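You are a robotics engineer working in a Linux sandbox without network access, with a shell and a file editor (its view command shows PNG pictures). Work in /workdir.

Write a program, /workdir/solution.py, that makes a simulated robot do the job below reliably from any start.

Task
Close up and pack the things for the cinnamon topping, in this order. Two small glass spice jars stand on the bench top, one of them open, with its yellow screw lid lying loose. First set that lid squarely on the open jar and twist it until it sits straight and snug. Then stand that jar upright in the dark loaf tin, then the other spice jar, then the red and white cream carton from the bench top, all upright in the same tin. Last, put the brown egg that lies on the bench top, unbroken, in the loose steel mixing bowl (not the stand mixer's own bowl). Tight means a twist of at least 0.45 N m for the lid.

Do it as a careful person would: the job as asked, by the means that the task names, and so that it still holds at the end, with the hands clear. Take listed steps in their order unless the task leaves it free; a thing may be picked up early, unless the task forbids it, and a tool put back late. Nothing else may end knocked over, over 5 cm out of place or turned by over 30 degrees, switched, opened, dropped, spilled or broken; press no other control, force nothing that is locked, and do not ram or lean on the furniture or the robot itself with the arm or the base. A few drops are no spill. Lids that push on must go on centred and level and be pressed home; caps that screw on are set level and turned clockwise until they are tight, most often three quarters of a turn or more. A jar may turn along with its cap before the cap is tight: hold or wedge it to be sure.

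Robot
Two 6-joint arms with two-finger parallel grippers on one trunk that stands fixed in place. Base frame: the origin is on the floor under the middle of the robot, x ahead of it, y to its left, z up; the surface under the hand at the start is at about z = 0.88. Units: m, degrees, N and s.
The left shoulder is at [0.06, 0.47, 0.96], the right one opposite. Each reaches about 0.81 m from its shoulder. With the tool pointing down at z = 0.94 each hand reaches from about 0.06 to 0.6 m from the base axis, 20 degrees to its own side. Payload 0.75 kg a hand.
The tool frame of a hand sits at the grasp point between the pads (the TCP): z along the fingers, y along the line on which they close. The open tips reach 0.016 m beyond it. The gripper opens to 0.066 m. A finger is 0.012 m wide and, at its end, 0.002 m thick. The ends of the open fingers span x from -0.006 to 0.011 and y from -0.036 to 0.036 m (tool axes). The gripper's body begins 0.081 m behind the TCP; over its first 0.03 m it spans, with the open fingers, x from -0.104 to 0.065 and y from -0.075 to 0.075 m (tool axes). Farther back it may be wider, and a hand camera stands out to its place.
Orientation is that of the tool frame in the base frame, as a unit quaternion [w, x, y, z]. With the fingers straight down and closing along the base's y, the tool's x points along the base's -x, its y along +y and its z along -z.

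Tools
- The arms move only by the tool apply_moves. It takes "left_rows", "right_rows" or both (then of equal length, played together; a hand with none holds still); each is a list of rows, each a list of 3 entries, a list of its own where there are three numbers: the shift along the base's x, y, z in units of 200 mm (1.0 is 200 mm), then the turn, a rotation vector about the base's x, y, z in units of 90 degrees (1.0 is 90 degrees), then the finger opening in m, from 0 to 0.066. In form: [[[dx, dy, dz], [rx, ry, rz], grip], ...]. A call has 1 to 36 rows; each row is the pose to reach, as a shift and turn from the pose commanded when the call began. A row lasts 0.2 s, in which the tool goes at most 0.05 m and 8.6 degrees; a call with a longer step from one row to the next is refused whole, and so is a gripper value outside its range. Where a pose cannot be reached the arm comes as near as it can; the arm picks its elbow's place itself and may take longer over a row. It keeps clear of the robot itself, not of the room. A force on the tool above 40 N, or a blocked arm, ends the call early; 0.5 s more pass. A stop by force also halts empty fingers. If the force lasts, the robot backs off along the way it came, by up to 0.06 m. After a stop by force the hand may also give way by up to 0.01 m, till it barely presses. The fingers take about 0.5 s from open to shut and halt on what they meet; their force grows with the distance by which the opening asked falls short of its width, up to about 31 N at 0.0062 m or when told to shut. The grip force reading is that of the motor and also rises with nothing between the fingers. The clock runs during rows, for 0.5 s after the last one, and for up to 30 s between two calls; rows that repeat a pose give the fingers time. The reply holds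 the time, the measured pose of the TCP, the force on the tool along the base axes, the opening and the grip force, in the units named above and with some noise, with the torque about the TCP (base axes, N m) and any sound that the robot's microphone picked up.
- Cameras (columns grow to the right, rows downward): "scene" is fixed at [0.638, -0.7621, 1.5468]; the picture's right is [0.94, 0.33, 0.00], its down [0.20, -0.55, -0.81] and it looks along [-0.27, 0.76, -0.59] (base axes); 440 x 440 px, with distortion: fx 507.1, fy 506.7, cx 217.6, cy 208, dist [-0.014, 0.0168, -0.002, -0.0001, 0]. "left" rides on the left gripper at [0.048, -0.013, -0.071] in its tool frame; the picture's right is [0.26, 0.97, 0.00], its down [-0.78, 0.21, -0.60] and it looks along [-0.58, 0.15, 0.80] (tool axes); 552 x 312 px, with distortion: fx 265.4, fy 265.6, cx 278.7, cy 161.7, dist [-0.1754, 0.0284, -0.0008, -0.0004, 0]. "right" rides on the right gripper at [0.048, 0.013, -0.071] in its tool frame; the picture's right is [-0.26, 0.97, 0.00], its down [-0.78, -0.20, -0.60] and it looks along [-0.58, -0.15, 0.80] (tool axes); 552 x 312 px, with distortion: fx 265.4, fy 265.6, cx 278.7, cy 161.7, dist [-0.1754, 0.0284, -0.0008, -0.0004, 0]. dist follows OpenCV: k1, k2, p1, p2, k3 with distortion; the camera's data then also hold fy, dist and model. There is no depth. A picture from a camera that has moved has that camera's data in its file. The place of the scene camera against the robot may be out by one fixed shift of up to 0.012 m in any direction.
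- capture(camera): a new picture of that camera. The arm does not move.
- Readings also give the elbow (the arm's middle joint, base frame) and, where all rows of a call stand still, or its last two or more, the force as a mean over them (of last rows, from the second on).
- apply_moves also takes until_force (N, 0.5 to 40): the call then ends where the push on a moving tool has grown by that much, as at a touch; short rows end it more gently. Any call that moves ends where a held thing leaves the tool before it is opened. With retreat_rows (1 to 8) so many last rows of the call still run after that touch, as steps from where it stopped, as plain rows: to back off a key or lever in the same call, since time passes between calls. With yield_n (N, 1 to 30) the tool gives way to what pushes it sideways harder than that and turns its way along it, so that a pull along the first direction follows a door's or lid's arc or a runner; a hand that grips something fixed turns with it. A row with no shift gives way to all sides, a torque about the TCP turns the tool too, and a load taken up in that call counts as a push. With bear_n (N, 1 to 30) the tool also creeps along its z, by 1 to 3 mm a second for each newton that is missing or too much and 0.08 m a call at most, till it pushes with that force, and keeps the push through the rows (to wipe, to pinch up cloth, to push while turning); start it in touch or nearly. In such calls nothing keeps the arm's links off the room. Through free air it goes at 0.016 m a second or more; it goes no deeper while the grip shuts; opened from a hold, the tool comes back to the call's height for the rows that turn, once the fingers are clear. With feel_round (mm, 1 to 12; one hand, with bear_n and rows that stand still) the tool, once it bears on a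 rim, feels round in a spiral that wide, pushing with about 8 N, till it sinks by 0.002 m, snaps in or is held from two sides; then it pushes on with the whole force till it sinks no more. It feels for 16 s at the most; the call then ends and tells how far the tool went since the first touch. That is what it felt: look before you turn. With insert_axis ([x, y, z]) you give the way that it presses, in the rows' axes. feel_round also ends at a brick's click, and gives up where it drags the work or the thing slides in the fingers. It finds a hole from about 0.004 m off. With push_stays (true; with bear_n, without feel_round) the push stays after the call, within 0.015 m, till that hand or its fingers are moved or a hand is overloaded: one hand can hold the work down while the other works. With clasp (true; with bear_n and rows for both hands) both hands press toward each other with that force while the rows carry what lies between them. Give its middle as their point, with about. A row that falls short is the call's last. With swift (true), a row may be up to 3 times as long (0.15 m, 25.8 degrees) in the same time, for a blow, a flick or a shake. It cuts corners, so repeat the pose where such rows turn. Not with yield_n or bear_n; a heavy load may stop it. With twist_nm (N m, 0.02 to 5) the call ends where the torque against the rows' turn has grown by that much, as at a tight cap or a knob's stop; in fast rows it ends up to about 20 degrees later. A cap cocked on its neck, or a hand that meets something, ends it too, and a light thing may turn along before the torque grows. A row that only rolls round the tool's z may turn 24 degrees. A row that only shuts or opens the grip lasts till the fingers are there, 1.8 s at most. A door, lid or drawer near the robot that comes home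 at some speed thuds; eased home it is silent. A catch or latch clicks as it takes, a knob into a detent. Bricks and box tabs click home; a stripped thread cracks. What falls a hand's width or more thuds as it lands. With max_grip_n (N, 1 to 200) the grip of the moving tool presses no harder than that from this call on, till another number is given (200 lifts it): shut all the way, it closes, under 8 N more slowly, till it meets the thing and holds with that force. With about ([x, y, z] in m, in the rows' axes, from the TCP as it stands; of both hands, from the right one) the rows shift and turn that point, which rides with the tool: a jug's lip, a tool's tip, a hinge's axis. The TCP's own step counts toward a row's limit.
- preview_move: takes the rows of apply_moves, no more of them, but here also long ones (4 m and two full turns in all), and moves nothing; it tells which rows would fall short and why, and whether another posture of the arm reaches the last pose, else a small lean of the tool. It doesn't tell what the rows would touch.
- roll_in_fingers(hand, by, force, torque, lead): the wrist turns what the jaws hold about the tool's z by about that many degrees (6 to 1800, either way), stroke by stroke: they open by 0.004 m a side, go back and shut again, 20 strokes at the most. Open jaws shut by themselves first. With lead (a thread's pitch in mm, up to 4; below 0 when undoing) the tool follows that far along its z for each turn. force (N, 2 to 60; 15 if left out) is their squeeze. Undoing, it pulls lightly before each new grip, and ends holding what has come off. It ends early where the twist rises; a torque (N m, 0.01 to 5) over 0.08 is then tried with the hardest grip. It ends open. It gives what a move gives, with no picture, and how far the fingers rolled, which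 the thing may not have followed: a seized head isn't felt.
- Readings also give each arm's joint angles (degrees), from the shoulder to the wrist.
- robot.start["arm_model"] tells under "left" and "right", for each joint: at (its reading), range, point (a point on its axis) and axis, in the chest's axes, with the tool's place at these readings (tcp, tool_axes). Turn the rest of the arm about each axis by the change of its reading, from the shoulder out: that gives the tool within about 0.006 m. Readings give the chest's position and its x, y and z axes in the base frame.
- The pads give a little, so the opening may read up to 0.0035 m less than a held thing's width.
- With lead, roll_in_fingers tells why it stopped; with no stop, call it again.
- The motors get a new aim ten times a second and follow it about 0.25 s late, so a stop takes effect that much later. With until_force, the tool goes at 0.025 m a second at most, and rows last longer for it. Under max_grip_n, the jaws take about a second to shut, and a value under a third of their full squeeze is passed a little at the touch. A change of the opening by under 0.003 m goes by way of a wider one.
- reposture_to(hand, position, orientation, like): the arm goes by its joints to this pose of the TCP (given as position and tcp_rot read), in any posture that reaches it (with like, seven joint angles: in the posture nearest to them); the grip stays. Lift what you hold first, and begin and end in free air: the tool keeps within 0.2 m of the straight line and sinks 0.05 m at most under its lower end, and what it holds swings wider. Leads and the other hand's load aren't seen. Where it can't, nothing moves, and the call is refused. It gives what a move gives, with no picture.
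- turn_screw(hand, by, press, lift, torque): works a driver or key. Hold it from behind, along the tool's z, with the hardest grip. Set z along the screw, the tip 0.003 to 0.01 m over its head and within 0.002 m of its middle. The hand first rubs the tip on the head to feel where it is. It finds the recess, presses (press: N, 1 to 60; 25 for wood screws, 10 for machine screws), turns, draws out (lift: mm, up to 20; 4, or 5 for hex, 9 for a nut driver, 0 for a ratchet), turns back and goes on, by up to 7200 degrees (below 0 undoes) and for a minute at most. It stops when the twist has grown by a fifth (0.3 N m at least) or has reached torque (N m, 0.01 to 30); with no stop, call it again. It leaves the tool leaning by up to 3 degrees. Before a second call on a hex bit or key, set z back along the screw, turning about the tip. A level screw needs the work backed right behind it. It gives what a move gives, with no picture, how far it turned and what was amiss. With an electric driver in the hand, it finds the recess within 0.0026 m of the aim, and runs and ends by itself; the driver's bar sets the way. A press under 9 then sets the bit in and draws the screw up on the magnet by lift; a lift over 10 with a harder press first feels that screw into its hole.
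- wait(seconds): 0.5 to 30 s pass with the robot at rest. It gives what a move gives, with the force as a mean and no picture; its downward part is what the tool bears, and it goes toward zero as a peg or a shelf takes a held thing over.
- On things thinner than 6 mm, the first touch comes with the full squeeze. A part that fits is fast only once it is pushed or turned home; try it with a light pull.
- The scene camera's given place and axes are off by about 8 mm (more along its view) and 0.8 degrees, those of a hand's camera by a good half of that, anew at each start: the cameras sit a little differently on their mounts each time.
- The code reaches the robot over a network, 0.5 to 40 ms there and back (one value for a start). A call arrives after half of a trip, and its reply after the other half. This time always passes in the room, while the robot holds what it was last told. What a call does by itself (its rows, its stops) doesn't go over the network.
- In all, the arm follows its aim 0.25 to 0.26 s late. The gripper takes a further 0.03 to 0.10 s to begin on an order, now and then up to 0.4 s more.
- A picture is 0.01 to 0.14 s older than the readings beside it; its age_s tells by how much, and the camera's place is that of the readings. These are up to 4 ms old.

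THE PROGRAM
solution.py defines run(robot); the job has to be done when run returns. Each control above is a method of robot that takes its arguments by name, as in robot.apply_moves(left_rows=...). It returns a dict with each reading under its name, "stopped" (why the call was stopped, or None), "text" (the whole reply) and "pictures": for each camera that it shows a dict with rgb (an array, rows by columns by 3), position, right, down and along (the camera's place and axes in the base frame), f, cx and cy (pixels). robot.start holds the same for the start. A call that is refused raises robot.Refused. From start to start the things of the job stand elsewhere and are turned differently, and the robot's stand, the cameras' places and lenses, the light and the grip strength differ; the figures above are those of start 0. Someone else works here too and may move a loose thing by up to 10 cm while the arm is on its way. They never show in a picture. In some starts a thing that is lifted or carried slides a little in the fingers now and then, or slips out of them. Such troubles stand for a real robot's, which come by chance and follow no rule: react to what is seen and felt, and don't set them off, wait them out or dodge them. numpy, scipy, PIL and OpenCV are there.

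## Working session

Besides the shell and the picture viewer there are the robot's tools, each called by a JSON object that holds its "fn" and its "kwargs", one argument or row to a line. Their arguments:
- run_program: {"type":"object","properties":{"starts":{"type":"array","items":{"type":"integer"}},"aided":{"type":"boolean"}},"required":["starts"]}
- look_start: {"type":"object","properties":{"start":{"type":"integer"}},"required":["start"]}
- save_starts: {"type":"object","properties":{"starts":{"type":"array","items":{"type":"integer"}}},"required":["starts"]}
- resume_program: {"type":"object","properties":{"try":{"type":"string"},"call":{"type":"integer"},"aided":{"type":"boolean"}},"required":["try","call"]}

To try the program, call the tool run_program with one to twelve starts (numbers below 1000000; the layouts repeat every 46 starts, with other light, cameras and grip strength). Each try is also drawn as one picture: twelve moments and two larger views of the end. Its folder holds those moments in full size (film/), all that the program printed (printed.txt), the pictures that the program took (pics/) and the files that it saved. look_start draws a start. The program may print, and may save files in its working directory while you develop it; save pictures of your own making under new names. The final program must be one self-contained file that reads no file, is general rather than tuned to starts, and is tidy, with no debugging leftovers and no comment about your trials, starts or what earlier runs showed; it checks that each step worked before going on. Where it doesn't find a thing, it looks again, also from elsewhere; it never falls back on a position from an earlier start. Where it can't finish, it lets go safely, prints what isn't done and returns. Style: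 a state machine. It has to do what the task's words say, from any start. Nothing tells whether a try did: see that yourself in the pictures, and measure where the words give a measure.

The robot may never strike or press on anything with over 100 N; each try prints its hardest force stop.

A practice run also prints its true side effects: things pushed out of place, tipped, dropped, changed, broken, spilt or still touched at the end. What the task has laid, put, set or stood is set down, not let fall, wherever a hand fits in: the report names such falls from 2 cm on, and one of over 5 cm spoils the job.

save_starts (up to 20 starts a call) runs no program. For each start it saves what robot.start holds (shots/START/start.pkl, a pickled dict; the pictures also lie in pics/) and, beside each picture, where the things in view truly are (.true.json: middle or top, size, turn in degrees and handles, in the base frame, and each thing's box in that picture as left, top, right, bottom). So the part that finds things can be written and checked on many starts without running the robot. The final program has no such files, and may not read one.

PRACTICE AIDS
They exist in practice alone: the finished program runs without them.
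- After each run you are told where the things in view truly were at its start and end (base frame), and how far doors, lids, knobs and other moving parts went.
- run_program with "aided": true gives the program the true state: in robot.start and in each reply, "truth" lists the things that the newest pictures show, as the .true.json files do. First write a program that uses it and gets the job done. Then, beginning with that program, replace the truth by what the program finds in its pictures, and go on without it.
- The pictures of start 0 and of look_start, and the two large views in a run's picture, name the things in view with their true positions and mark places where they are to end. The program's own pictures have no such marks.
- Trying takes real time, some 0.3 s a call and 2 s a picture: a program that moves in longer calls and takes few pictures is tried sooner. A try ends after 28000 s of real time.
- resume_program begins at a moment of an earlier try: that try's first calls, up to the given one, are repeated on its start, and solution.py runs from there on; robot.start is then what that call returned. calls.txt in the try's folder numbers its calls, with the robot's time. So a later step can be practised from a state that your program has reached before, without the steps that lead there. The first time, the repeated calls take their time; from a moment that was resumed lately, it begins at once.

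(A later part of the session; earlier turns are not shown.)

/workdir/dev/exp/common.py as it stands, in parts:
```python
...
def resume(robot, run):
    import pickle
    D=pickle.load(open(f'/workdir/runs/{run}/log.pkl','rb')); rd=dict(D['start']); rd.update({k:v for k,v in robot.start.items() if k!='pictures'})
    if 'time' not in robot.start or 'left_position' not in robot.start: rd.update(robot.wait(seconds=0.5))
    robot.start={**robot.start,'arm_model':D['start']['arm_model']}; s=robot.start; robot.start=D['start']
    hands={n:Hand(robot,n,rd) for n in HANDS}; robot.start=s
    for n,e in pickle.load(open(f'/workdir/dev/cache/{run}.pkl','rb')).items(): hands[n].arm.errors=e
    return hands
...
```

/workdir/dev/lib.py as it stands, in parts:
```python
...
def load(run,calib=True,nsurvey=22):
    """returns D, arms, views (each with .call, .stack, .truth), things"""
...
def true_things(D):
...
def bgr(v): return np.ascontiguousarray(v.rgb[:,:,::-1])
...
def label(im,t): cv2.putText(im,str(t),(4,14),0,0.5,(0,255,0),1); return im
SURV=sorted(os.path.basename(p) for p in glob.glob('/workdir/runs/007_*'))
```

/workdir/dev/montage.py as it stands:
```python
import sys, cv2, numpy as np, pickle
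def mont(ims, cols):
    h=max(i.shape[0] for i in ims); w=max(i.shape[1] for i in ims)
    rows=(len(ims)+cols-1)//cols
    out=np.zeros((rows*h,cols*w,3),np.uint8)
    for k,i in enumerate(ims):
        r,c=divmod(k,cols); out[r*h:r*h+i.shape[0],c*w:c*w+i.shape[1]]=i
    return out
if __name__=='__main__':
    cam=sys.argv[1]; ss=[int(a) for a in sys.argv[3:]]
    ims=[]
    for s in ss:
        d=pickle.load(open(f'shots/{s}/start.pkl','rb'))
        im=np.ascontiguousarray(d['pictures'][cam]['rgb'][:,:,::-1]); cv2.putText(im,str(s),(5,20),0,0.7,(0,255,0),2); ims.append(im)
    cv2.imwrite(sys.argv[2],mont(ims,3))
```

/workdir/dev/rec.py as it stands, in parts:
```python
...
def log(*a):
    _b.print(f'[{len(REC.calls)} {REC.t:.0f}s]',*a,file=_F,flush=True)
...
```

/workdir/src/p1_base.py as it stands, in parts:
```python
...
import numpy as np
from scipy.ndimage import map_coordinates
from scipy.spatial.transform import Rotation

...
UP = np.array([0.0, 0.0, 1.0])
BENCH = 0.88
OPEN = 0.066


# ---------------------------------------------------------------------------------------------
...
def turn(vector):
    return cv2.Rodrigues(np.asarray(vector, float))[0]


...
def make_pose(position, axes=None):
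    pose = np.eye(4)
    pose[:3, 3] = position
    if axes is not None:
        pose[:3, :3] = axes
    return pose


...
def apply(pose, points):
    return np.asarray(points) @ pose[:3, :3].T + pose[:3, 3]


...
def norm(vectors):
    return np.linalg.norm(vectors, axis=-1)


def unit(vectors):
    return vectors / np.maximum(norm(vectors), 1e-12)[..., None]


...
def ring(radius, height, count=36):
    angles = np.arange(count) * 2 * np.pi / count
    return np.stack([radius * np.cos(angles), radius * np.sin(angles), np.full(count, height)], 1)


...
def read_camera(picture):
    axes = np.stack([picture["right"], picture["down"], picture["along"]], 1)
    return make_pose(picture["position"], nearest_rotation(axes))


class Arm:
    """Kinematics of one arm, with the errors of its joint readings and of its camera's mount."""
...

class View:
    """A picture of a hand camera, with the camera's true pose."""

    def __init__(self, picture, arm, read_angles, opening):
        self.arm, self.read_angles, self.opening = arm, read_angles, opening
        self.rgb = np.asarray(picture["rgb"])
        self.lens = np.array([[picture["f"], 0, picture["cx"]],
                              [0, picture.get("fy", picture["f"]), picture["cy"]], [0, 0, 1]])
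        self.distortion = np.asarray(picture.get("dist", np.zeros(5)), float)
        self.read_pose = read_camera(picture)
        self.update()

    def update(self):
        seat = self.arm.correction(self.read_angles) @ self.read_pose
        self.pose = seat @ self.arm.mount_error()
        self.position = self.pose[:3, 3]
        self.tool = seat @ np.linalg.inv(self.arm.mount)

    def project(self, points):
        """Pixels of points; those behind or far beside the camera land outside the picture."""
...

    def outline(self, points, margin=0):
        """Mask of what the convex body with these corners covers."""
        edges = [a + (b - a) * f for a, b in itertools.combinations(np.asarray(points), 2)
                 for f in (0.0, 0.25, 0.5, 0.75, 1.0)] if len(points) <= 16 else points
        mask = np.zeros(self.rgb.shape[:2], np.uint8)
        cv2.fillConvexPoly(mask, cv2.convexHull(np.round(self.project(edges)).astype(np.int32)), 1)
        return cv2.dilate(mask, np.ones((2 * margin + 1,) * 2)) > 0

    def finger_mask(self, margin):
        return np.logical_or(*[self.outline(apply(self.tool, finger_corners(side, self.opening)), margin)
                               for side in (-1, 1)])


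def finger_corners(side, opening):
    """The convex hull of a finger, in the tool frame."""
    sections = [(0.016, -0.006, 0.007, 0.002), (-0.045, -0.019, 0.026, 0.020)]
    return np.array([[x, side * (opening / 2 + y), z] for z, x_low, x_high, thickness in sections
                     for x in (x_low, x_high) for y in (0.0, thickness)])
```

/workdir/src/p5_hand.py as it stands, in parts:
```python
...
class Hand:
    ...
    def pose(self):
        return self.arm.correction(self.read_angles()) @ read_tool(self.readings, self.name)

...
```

```bash
cd /workdir/dev; cat > show.py <<'EOF'
import sys,pickle,cv2,numpy as np
from montage import mont
run=sys.argv[1]; D=pickle.load(open(f'/workdir/runs/{run}/log.pkl','rb')); cols=int(sys.argv[2]); ims=[]
P={k+1:c for k,c in enumerate(D['calls']) if c[0]=='capture'}
if len(sys.argv)==3: print([(k,c[1]['camera'][0]) for k,c in P.items()]); sys.exit()
ks=[]
for a in sys.argv[3:]:
    if '-' in a: lo,hi=map(int,a.split('-')); ks+=[k for k in P if lo<=k<=hi]
    else: ks.append(int(a))
for k in ks:
    c=P[k]; im=np.ascontiguousarray(cv2.imdecode(list(c[2]['pictures'].values())[0]['rgb'],1)[:,:,::-1]); cv2.putText(im,f"{k} {c[1]['camera'][0]} {'/'.join(c[3][1:3])}",(4,14),0,.5,(0,255,0),1); ims.append(im)
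m=mont(ims,cols); s=min(1,1660/m.shape[1]); cv2.imwrite('m1.png',cv2.resize(m,None,fx=s,fy=s,interpolation=cv2.INTER_AREA))
EOF
python3 show.py 016_start0 3; python3 show.py 016_start0 3 8 13 21 34 35 37 38 53 98
```

```text
[(8, 'r'), (13, 'r'), (21, 'r'), (30, 'r'), (34, 'r'), (35, 'l'), (37, 'r'), (38, 'l'), (40, 'r'), (42, 'r'), (44, 'r'), (46, 'r'), (48, 'r'), (50, 'r'), (53, 'r'), (57, 'r'), (59, 'r'), (61, 'r'), (63, 'r'), (65, 'r'), (67, 'r'), (70, 'r'), (74, 'r'), (76, 'r'), (77, 'l'), (79, 'r'), (81, 'r'), (83, 'r'), (85, 'r'), (87, 'r'), (89, 'r'), (91, 'r'), (93, 'r'), (95, 'r'), (97, 'r'), (98, 'l')]
```

View /workdir/dev/m1.png

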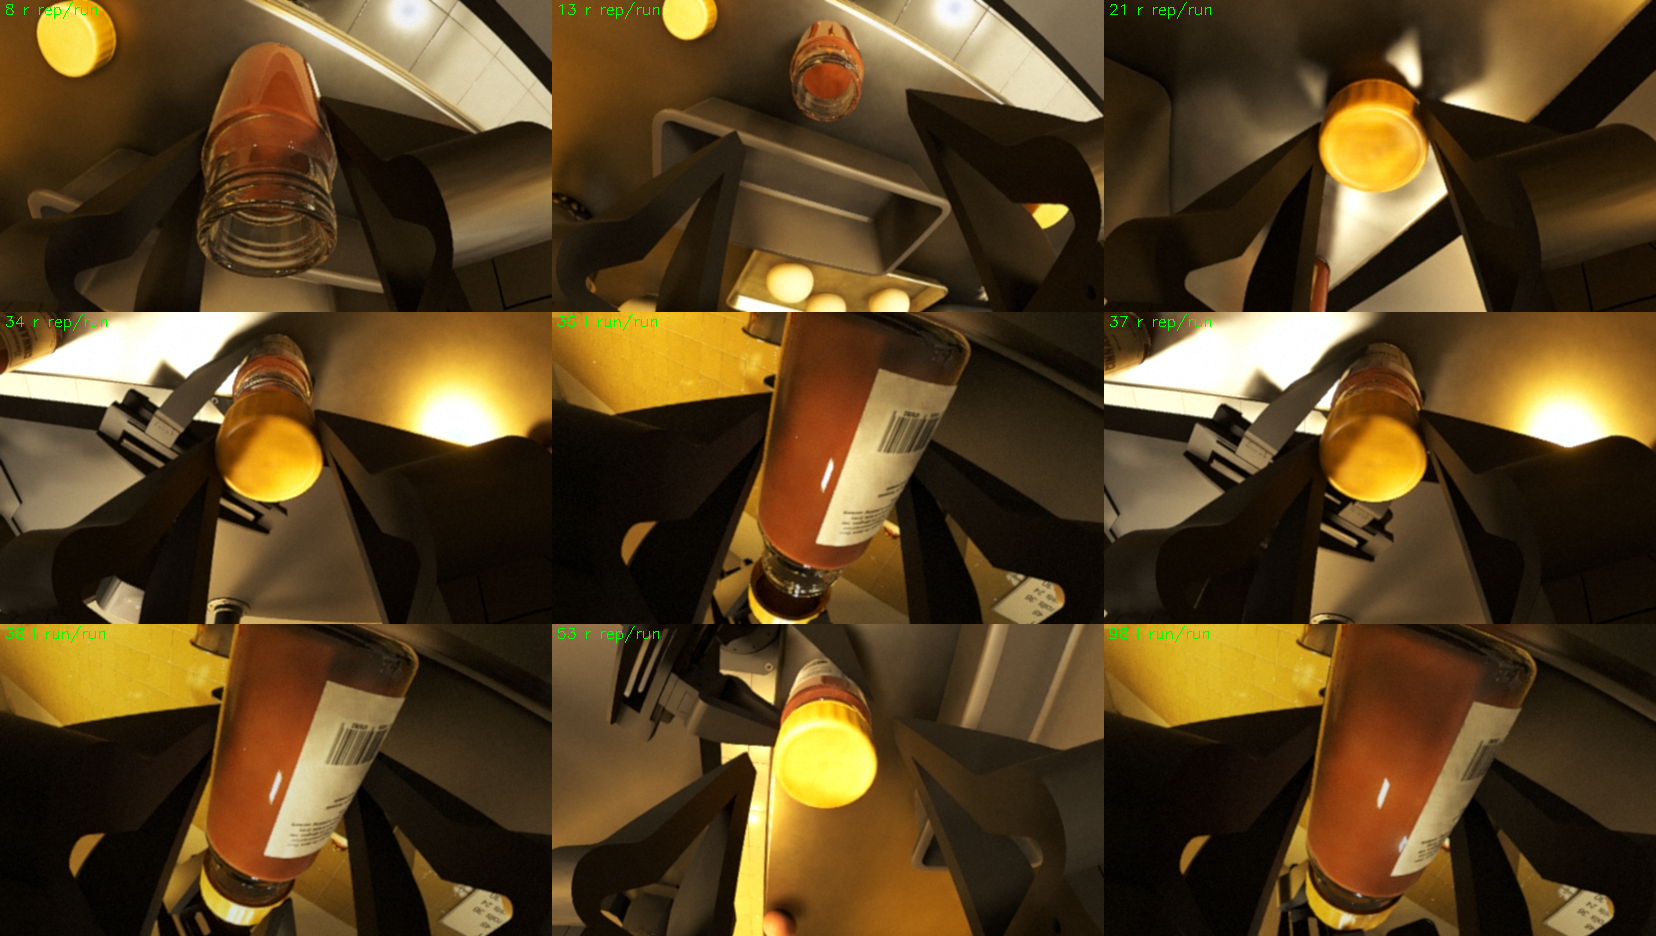

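```bash
cd /workdir/dev; python3 show.py 007_start12 4 1-46
```

```text
(no output)
```

View /workdir/dev/m1.png

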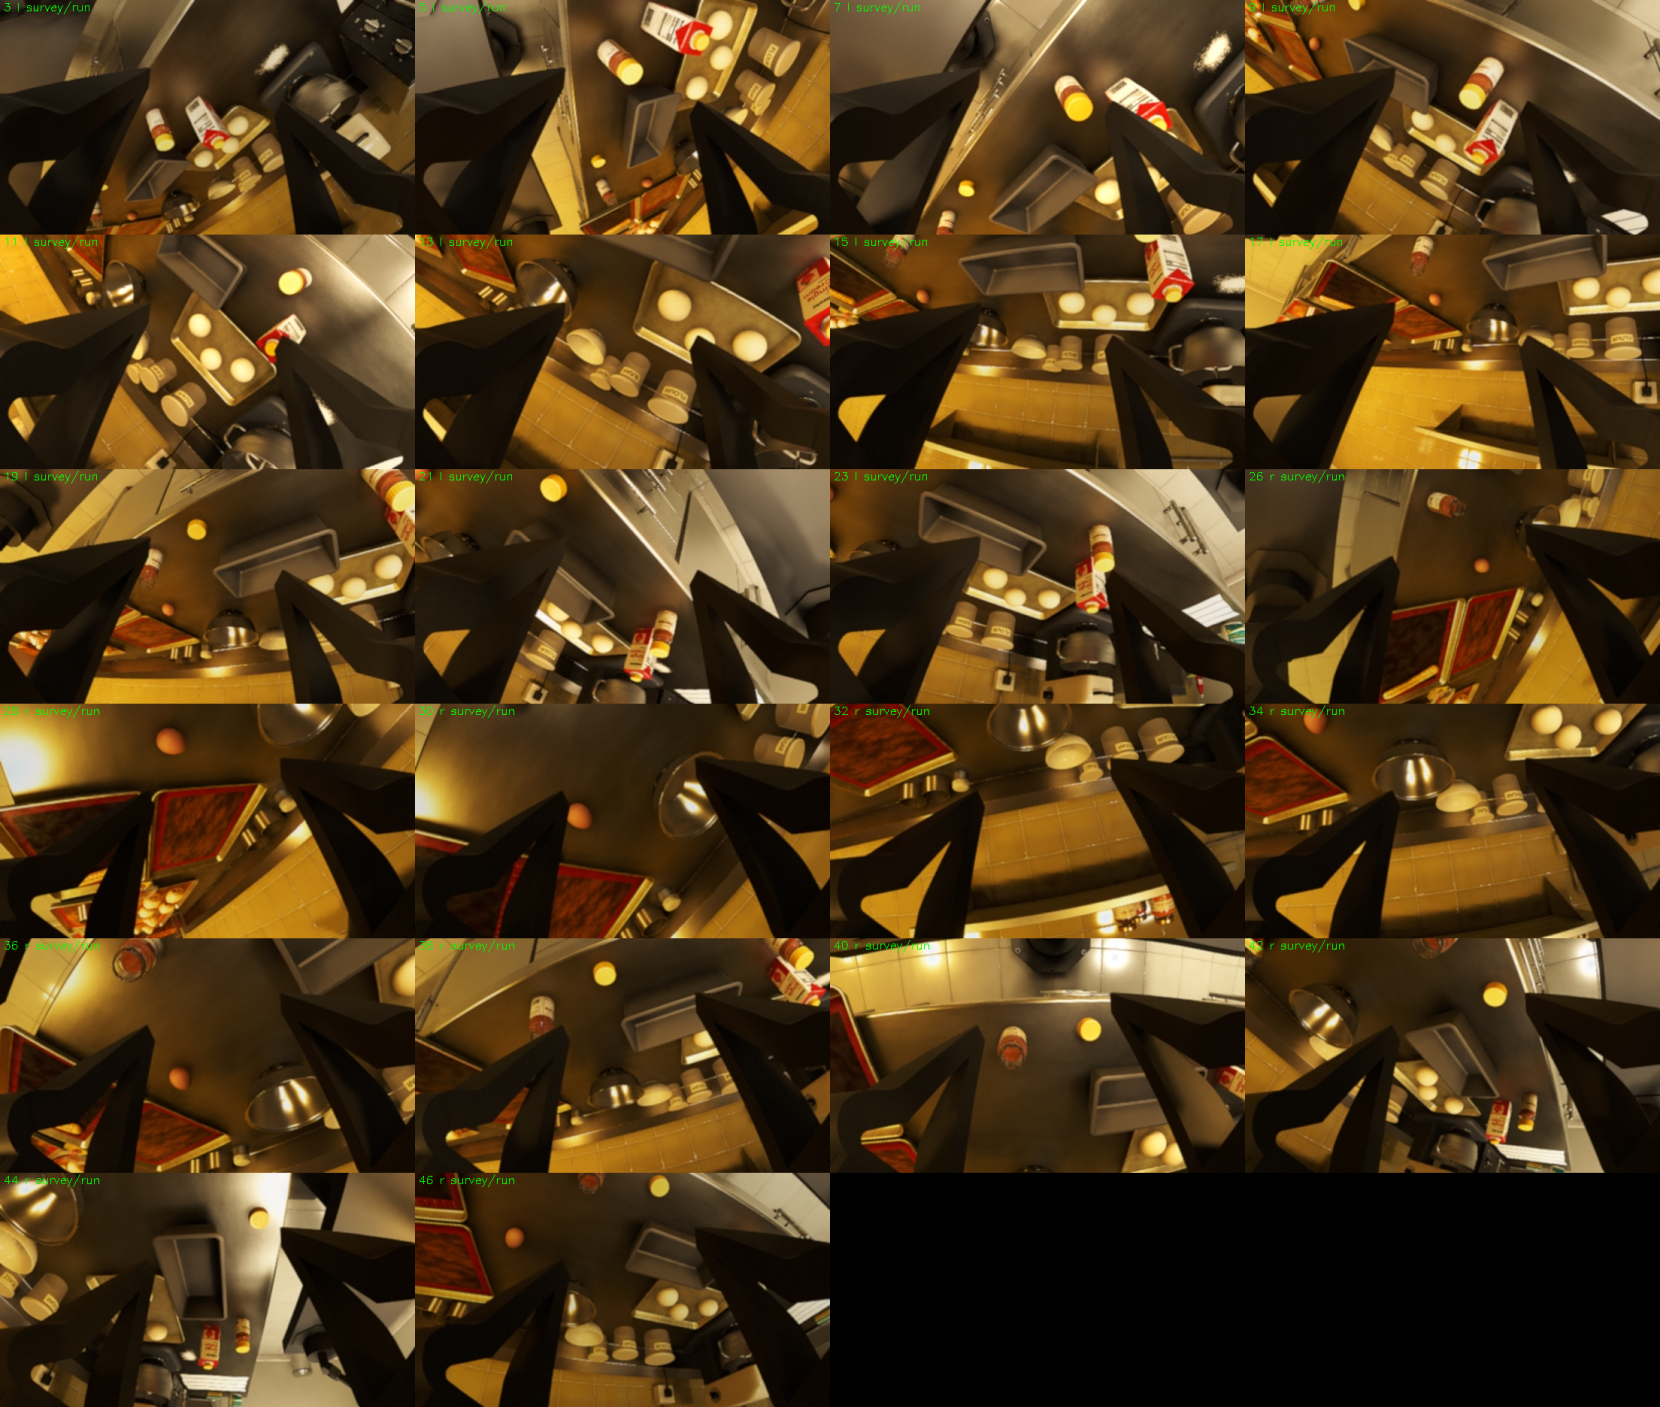

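```bash
cd /workdir/dev; cat > t8.py <<'EOF'
from lib import *
rng=np.random.default_rng(0)
C={k:[] for k in ('yellow','jar1','jar2','cartontop','egg','bench','other')}
for run in SURV:
    D,arms,V=load(run); T=true_things(D)
    for v in V:
        fm=v.finger_mask(18); f=cv2.GaussianBlur(v.rgb,(3,3),0).astype(float)
        def add(k,P):
            u=np.round(v.project(P)).astype(int); ok=(u>=0).all(1)&(u[:,0]<552)&(u[:,1]<312); u=u[ok]; u=u[~fm[u[:,1],u[:,0]]]; C[k]+=list(f[u[:,1],u[:,0]])
        for n in('lid','jarlid'): add('yellow',T[n][0]+ring(.007,0,8))
        for n in('jar1','jar2'): add(n,T[n][0]+np.vstack([ring(.007,z,4) for z in(-.04,-.02,0,.01,.02)]))
        add('egg',T['egg'][0]+ring(.009,0,12)); add('cartontop',T['cap'][0]+ring(.023,-.006,12))
        add('bench',np.c_[rng.uniform(.36,.55,30),rng.uniform(-.45,.45,30),np.full(30,.88)]); C['other']+=list(f[rng.integers(0,150,40),rng.integers(0,552,40)])
ims=[]
for k,c in C.items():
    c=np.array(c); l=np.log(c+8); im=np.full((400,800,3),90,np.uint8)
    for g in np.arange(0,2.1,.5):
        cv2.line(im,(int(40+g*160),0),(int(40+g*160),400),(0,0,0)); cv2.line(im,(0,int(360-g*160)),(400,int(360-g*160)),(0,0,0)); cv2.line(im,(int(440+g*160),0),(int(440+g*160),400),(0,0,0))
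    for y in (64,128,192,255): cv2.line(im,(400,int(390-y*1.5)),(800,int(390-y*1.5)),(0,0,0))
    for p,q in list(zip(c,l))[:6000]:
        cv2.circle(im,(int(40+(q[0]-q[1])*160),int(360-(q[1]-q[2])*160)),1,p[::-1].tolist(),-1); cv2.circle(im,(int(440+(q[0]-q[2])*160*.7),int(390-p[0]*1.5)),1,p[::-1].tolist(),-1)
    ims.append(label(im,k+'  x: log R/G, y: log G/B (grid .5) | x: .7 log R/B, y: R'))
cv2.imwrite('m1.png',mont(ims[:6],2))
EOF
python3 t8.py
```

```text
(no output)
```

View /workdir/dev/m1.png

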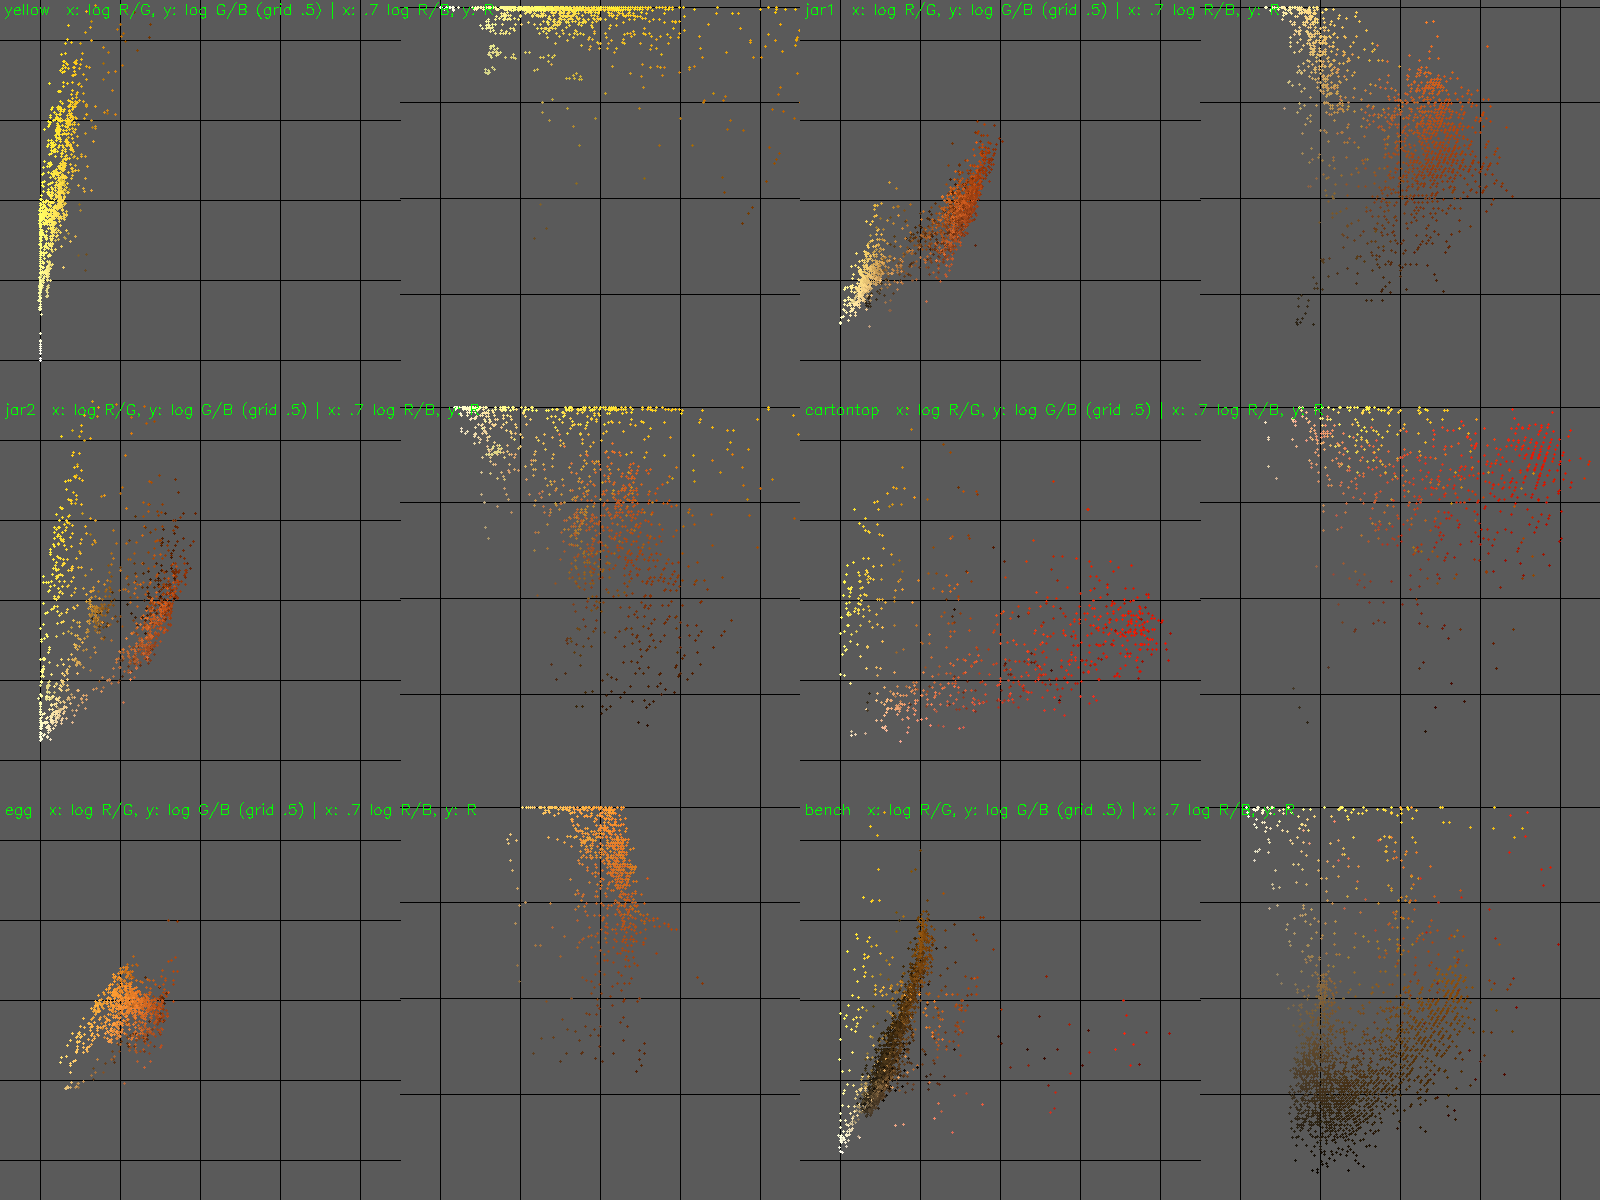

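```bash
cd /workdir; cat > src/p3_shapes.py <<'EOF'


# ---------------------------------------------------------------------------------------------
# The shapes of the things, each standing on the origin of its own frame
# ---------------------------------------------------------------------------------------------

def lathe(profile, half_x=0.0, half_y=0.0):
    """Points of a body: a profile of (radius, height) swept round a rectangle, or round a point."""
    rings = [ring(radius, height, 32) @ turn(UP * np.pi / 32).T for radius, height in profile]
    return np.concatenate([points + np.sign(points) * [half_x, half_y, 0.0] for points in rings])


class Part:
    """A convex piece whose outline shows between two heights, or a rim that shows all round."""

    def __init__(self, points, colour=None, heights=(-1.0, 1.0), rim=False):
        self.points, self.colour, self.heights, self.rim = points, colour, heights, rim


class Shape:
    """What a thing looks like (parts), a coloured spot to find it by (mark), and the room it takes:
    a profile round a rectangle with these half sides, solid or a thin wall."""

    def __init__(self, parts, profile, half=(0.0, 0.0), hollow=False, mark=None, symmetry=0):
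        self.parts, self.profile, self.half = parts, np.array(profile), np.array(half)
        self.hollow, self.mark, self.symmetry = hollow, mark, symmetry
        self.points = np.concatenate([part.points for part in parts])
        self.height = self.points[:, 2].max()
        self.middle = UP * self.height / 2

    def distance(self, points):
        """From points, given in the thing's own frame, to its surface; below zero inside it."""
        beyond = np.abs(points[..., :2]) - self.half
        radius = norm(np.maximum(beyond, 0.0)) + np.minimum(beyond.max(-1), 0.0)
        if not self.hollow:
            beyond = np.stack([radius - self.profile[:, 0].max(),
                               np.abs(points[..., 2] - self.height / 2) - self.height / 2], -1)
            return norm(np.maximum(beyond, 0.0)) + np.minimum(beyond.max(-1), 0.0)
        offsets = np.stack([np.maximum(radius, 0.0), points[..., 2]], -1)[..., None, :] - self.profile[:-1]
        sides = np.diff(self.profile, axis=0)
        along = np.clip((offsets * sides).sum(-1) / (sides ** 2).sum(-1), 0.0, 1.0)
        return norm(offsets - along[..., None] * sides).min(-1) - 0.002


def lid_part(height):
    return Part(lathe([(0.0195, height), (0.0195, height + 0.017), (0.0185, height + 0.018)]), "yellow")


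def egg_points():
    angles = np.linspace(0.1, np.pi - 0.1, 13)
    return lathe(zip(0.0215 * np.sin(angles), 0.0285 * np.cos(angles)))[:, [2, 0, 1]] + 0.0205 * UP


JAR_BODY = Part(lathe([(0.019, 0.0), (0.0215, 0.003), (0.0215, 0.074)]), heights=(-1.0, 0.072))
JAR_NECK = Part(lathe([(0.017, 0.082), (0.017, 0.1)]), heights=(0.084, 1.0))
TIN_CORE = (0.095, 0.035)
TIN_PROFILE = [(0.0, 0.002), (0.010, 0.002), (0.024, 0.068), (0.028, 0.068)]
BOWL_PROFILE = [(0.0, 0.002), (0.035, 0.002), (0.060, 0.018), (0.078, 0.044), (0.088, 0.072), (0.092, 0.093)]

LID = Shape([lid_part(0.0)], [(0.0195, 0.0)], mark=("yellow", [[0.0, 0.0, 0.012]]))
OPEN_JAR = Shape([JAR_BODY, JAR_NECK], [(0.0215, 0.0)], mark=("brown", [[0.0, 0.0, z] for z in (0.02, 0.045, 0.07)]))
JAR = Shape([JAR_BODY, lid_part(0.085)], [(0.0215, 0.0)], mark=("yellow", [[0.0, 0.0, 0.097]]))
CARTON = Shape([Part(lathe([(0.0015, 0.0), (0.0015, 0.125)], 0.027, 0.027)),
                Part(lathe([(0.0135, 0.125), (0.0135, 0.136)]), "yellow")],
               [(0.0015, 0.0)], (0.027, 0.027), mark=("red", ring(0.022, 0.123, 8)), symmetry=90)
EGG = Shape([Part(egg_points(), "brown")], [(0.0215, 0.0)], (0.007, 0.0),
            mark=("brown", ring(0.008, 0.02, 4)), symmetry=180)
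TIN = Shape([Part(lathe([(0.030, 0.069)], *TIN_CORE), rim=True), Part(lathe([(0.022, 0.069)], *TIN_CORE), rim=True),
             Part(lathe([(0.011, 0.0), (0.030, 0.069)], *TIN_CORE), heights=(-1.0, 0.06))],
            TIN_PROFILE, TIN_CORE, hollow=True, symmetry=180)
BOWL = Shape([Part(lathe([(0.0945, 0.093)]), rim=True), Part(lathe([(0.090, 0.094)]), rim=True),
              Part(lathe(BOWL_PROFILE[1:]), heights=(-1.0, 0.085))], BOWL_PROFILE, hollow=True)


class Thing:
    def __init__(self, shape, pose, score=0.0):
        self.shape, self.pose, self.score = shape, pose, score

    def middle(self):
        return apply(self.pose, self.shape.middle)

    def distance(self, points):
        return self.shape.distance((points - self.pose[:3, 3]) @ self.pose[:3, :3])

    def upright(self):
        return self.pose[2, 2] > 0.95
EOF
cat > src/p4_vision.py <<'EOF'


# ---------------------------------------------------------------------------------------------
# Fitting a shape to the edges in pictures
# ---------------------------------------------------------------------------------------------

def sample(image, pixels):
    pixels = pixels.astype(np.float32)
    return cv2.remap(image, pixels[..., 0], pixels[..., 1], cv2.INTER_LINEAR, borderMode=cv2.BORDER_REPLICATE)


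def contour(view, thing, blocked):
    """For each part, points of its outline that the view shows: (part, points, pixels, inward normals)."""
    eye, found = (view.position - thing.pose[:3, 3]) @ thing.pose[:3, :3], []
    for part in sorted(thing.shape.parts, key=lambda part: norm(part.points.mean(0) - eye)):
        local = (apply(thing.pose, part.points) - view.position) @ view.pose[:3, :3]
        if local[:, 2].min() < 0.01:
            continue
        flat = (local[:, :2] / local[:, 2:]).astype(np.float32)
        order = cv2.convexHull(flat, returnPoints=False)[:, 0]
        order = np.r_[order, order[0]]
        run = np.r_[0.0, np.cumsum(norm(np.diff(flat[order], axis=0)))]
        marks = np.linspace(0.0, run[-1], int(np.clip(run[-1] * view.lens[0, 0] / 4, 12, 72)), endpoint=False)
        own = np.stack([np.stack([np.interp((marks + shift) % run[-1], run, axis) for axis in part.points[order].T], 1)
                        for shift in (-0.004, 0.0, 0.004)])
        points = apply(thing.pose, own)
        before, pixels, after = view.project(points)
        normals = unit(after - before) @ np.array([[0.0, 1.0], [-1.0, 0.0]])
        shown = (own[1, :, 2] > part.heights[0]) & (own[1, :, 2] < part.heights[1]) & view.shows(pixels, blocked)
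        if shown.sum() >= 4:
            found.append((part, points[1, shown], pixels[shown], normals[shown]))
        if not thing.shape.hollow:
            blocked = blocked | view.outline(points[1], 2)
    return found


def edge_profiles(view, colour, pixels, normals, offsets):
    """How clearly an edge crosses each normal at each of the evenly spaced offsets, from 0 to 1."""
    lines = pixels[:, None] + offsets[:, None] * normals[:, None]
    aside = 1.2 * normals[:, None, ::-1] * [1, -1]
    one, other = sample(view.channels, lines + aside), sample(view.channels, lines - aside)
    level = (one[..., 0] + other[..., 0]) / 2 + 25
    across = norm(np.gradient(one + other, offsets, axis=1)) / 2
    strength = across ** 2 / (across ** 2 + 3 * (norm(one - other) / 2.4) ** 2 + (0.035 * level) ** 2)
    peaks = (across >= np.roll(across, 1, 1)) & (across > np.roll(across, -1, 1))
    peaks[:, [0, -1]] = False
    if colour:
        inside, outside = (sample(view.colours[colour], lines + side * normals[:, None]) for side in (2.5, -2.5))
        strength *= (0.35 + 0.65 * inside) * (1 - 0.5 * outside)
    return (strength * peaks).astype(np.float32)


def twisted(pose, centre, twist):
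    rotation = turn(twist[3:])
    return make_pose(centre + twist[:3] + rotation @ (pose[:3, 3] - centre), rotation @ pose[:3, :3])


def edge_tables(thing, views, masks, moves):
    """For every outline point: its view, how many table cells it shifts with each move, and its table
    of edges near that point, each edge smeared as wide as the search is coarse."""
    rows, cells = [], np.linspace(-1.0, 1.0, TABLE)
    for number, (view, blocked) in enumerate(zip(views, masks)):
        for part, points, pixels, normals in contour(view, thing, blocked):
            shifts = moves[:, None, :3] + np.cross(moves[:, None, 3:], points - thing.middle())
            slopes = ((view.project(points + 0.01 * shifts) - pixels) * normals).sum(-1).T / 0.01
            blur = np.hypot(0.7, 0.0006 * view.lens[0, 0] / norm(thing.middle() - view.position))
            reach = np.abs(slopes).sum(1).max() + 4 * blur
            offsets = np.linspace(-reach, reach, 2 * int(max(reach / 0.7, TABLE // 4)) + 1)
            edges = edge_profiles(view, part.colour, pixels, normals, offsets)
            smear = np.exp(-0.5 * ((cells[:, None] * reach - offsets) / max(blur, reach / 14)) ** 2)
            table = np.cbrt(edges ** 3 @ (smear.T ** 3).astype(np.float32))
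            rows.append((np.full(len(points), number), slopes * (TABLE // 2) / reach, np.minimum(table, 1.0)))
    return [np.concatenate(column) for column in zip(*rows)]


def fit(thing, views, moves, others=(), rounds=(1.0, 0.3, 0.08)):
    """The thing moved to where its outline lies best on edges, within the given twists either way.
    Its score is the share of the outline that has edges; it is low where little of it is in view."""
    views = [view for view in views if view.may_show(thing)]
    masks = [view.hidden(thing, others) for view in views]
    thing, random = Thing(thing.shape, thing.pose), np.random.default_rng(0)
    for scale in rounds:
        tables = edge_tables(thing, views, masks, moves * scale)
        if not tables:
            return Thing(thing.shape, thing.pose)
        _, slopes, table = tables
        best, starts = np.zeros(len(moves)), np.arange(len(table)) * TABLE + TABLE // 2 + 0.5
        for spread in (1.0, 0.35, 0.12):
            trials = np.clip(best + spread * random.uniform(-1, 1, (50 * len(moves) + 50, len(moves))), -1, 1)
            trials[0] = best
            sums = table.ravel()[(starts + trials @ slopes.T).astype(int)].sum(1)
            best = trials[np.argmax(sums - 0.5 * (trials ** 2).sum(1))]
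        thing.pose = twisted(thing.pose, thing.middle(), best @ moves * scale)
        thing.score = sums.max() / (len(table) + 12)
    return thing


def bench_moves(shape, shift, degrees=0.0, rise=0.0):
    """The twists by which a thing on the bench may be off."""
    moves = np.diag([shift, shift, rise, 0.0, 0.0, np.radians(degrees) if shape.symmetry else 0.0])
    return moves[moves.any(1)]
EOF
python3 - <<'EOF'
s=open('/workdir/src/p1_base.py').read()
s=s.replace("OPEN = 0.066\n","OPEN = 0.066\nTABLE = 81\n")
s=s.replace("from scipy.ndimage import map_coordinates\n","")
s=s.replace('''        self.read_pose = read_camera(picture)
        self.update()
''','''        self.read_pose = read_camera(picture)
        self.update()
        smooth = cv2.GaussianBlur(self.rgb.astype(np.float32), (0, 0), 0.7)
        self.channels = smooth @ np.float32([[0.4, 1.5, 0.0], [0.45, -1.5, 0.8], [0.15, 0.0, -0.8]])
        self.colours = colour_maps(smooth)
        self.fingers = self.finger_mask(4)
''')
s=s.replace('''class View:
''','''def ramp(values, low, high):
    return np.clip((values - low) / (high - low), 0.0, 1.0)


def colour_maps(rgb):
    """How well each pixel fits each colour. The tint is about zero for grey things in warm light."""
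    red, green, blue = np.log(rgb + 8).transpose(2, 0, 1)
    tint, lit = red - green - 0.29 * (green - blue) - 0.08, ramp(rgb[..., 0], 25, 50)
    return {"yellow": ramp(tint, -0.08, -0.18) * ramp(green - blue, 0.3, 0.55) * ramp(rgb[..., 0], 50, 100),
            "brown": ramp(tint, 0.04, 0.16) * ramp(tint, 0.75, 0.55) * lit,
            "red": ramp(tint, 0.4, 0.7) * lit}


class View:
''')
a=s.index("    def outline(self"); 
s=s[:a]+'''    def outline(self, points, margin=0):
        """Mask of what the convex body with these points covers."""
        mask = np.zeros(self.rgb.shape[:2], np.uint8)
        hull = cv2.convexHull(np.round(self.project(points)).astype(np.int32))
        cv2.fillConvexPoly(mask, hull, 1)
        if margin:
            cv2.polylines(mask, [hull], True, 1, 2 * margin)
        return mask > 0

    def finger_mask(self, margin):
        return np.any([self.outline(apply(self.tool, block * [1, side, 1] + [0, side * self.opening / 2, 0]), margin)
                       for side in (-1, 1) for block in FINGER_BLOCKS], 0)

    def shows(self, pixels, blocked):
        """Which of the pixels lie in the picture and are not blocked."""
        spots = np.clip(np.round(pixels).astype(int), 2, np.array(blocked.shape[::-1]) - 3)
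        return (norm(spots - pixels) < 1) & ~blocked[spots[..., 1], spots[..., 0]]

    def may_show(self, thing):
        return self.shows(self.project(apply(thing.pose, thing.shape.points)), self.fingers).mean() > 0.15

    def hidden(self, thing, others):
        """Mask of the fingers and of the other things that stand in front of a thing."""
        mask = self.fingers.copy()
        for other in others:
            nearer = norm(other.middle() - self.position) < norm(thing.middle() - self.position)
            if (nearer or thing.shape.hollow) and not other.shape.hollow and self.may_show(other):
                mask |= self.outline(apply(other.pose, other.shape.points), 2)
        return mask


def finger_block(*sections):
    """Points of a piece of a finger, between sections of (z, lowest x, highest x, thickness)."""
    return np.array([[x, y, z] for z, x_low, x_high, thickness in np.linspace(*sections, 5)
                     for x in (x_low, x_high) for y in (0.0, thickness)])


FINGER_BLOCKS = [finger_block((0.016, -0.006, 0.006, 0.002), (-0.045, -0.019, 0.026, 0.020)),
                 finger_block((-0.045, -0.019, 0.026, 0.020), (-0.085, -0.030, 0.026, 0.035))]
'''
open('/workdir/src/p1_base.py','w').write(s)
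EOF
cd dev; cat > t9.py <<'EOF'
from lib import *
ims=[]
D,arms,V=load('007_start0'); V0=V
import shutil; shutil.copy('cache/007_start0.pkl','cache/016_start0.pkl')
def loadres(run,base):
    D0=pickle.load(open(f'/workdir/runs/{base}/log.pkl','rb')); _,arms,_=load(base); D=pickle.load(open(f'/workdir/runs/{run}/log.pkl','rb')); rd=dict(D['start']); V={}
    for k,(n,kw,r,st) in enumerate(D['calls']):
        if n=='capture' and kw['camera']!='scene':
            h=kw['camera']; p=dict(r['pictures'][h]); p['rgb']=cv2.imdecode(p['rgb'],1); V[k+1]=View(p,arms[h],np.radians(rd[h+'_joint angles'])[Arm.JOINTS],rd[h+'_width']); V[k+1].truth=r.get('truth')
        elif 'time' in r: rd.update(r)
    return V
W=loadres('016_start0','007_start0')
if __name__=='__main__':
  for v in (V0[6],V0[15],W[13],W[21],W[53],W[35]):
    im=(255*(bgr(v)/255)**.5).astype(np.uint8); m=v.finger_mask(0).astype(np.uint8); im[cv2.dilate(m,np.ones((2,2)))>m]=(255,0,0); ims.append(im)
  cv2.imwrite('m1.png',mont(ims,3))
EOF
python3 t9.py
```

```text
(no output)
```

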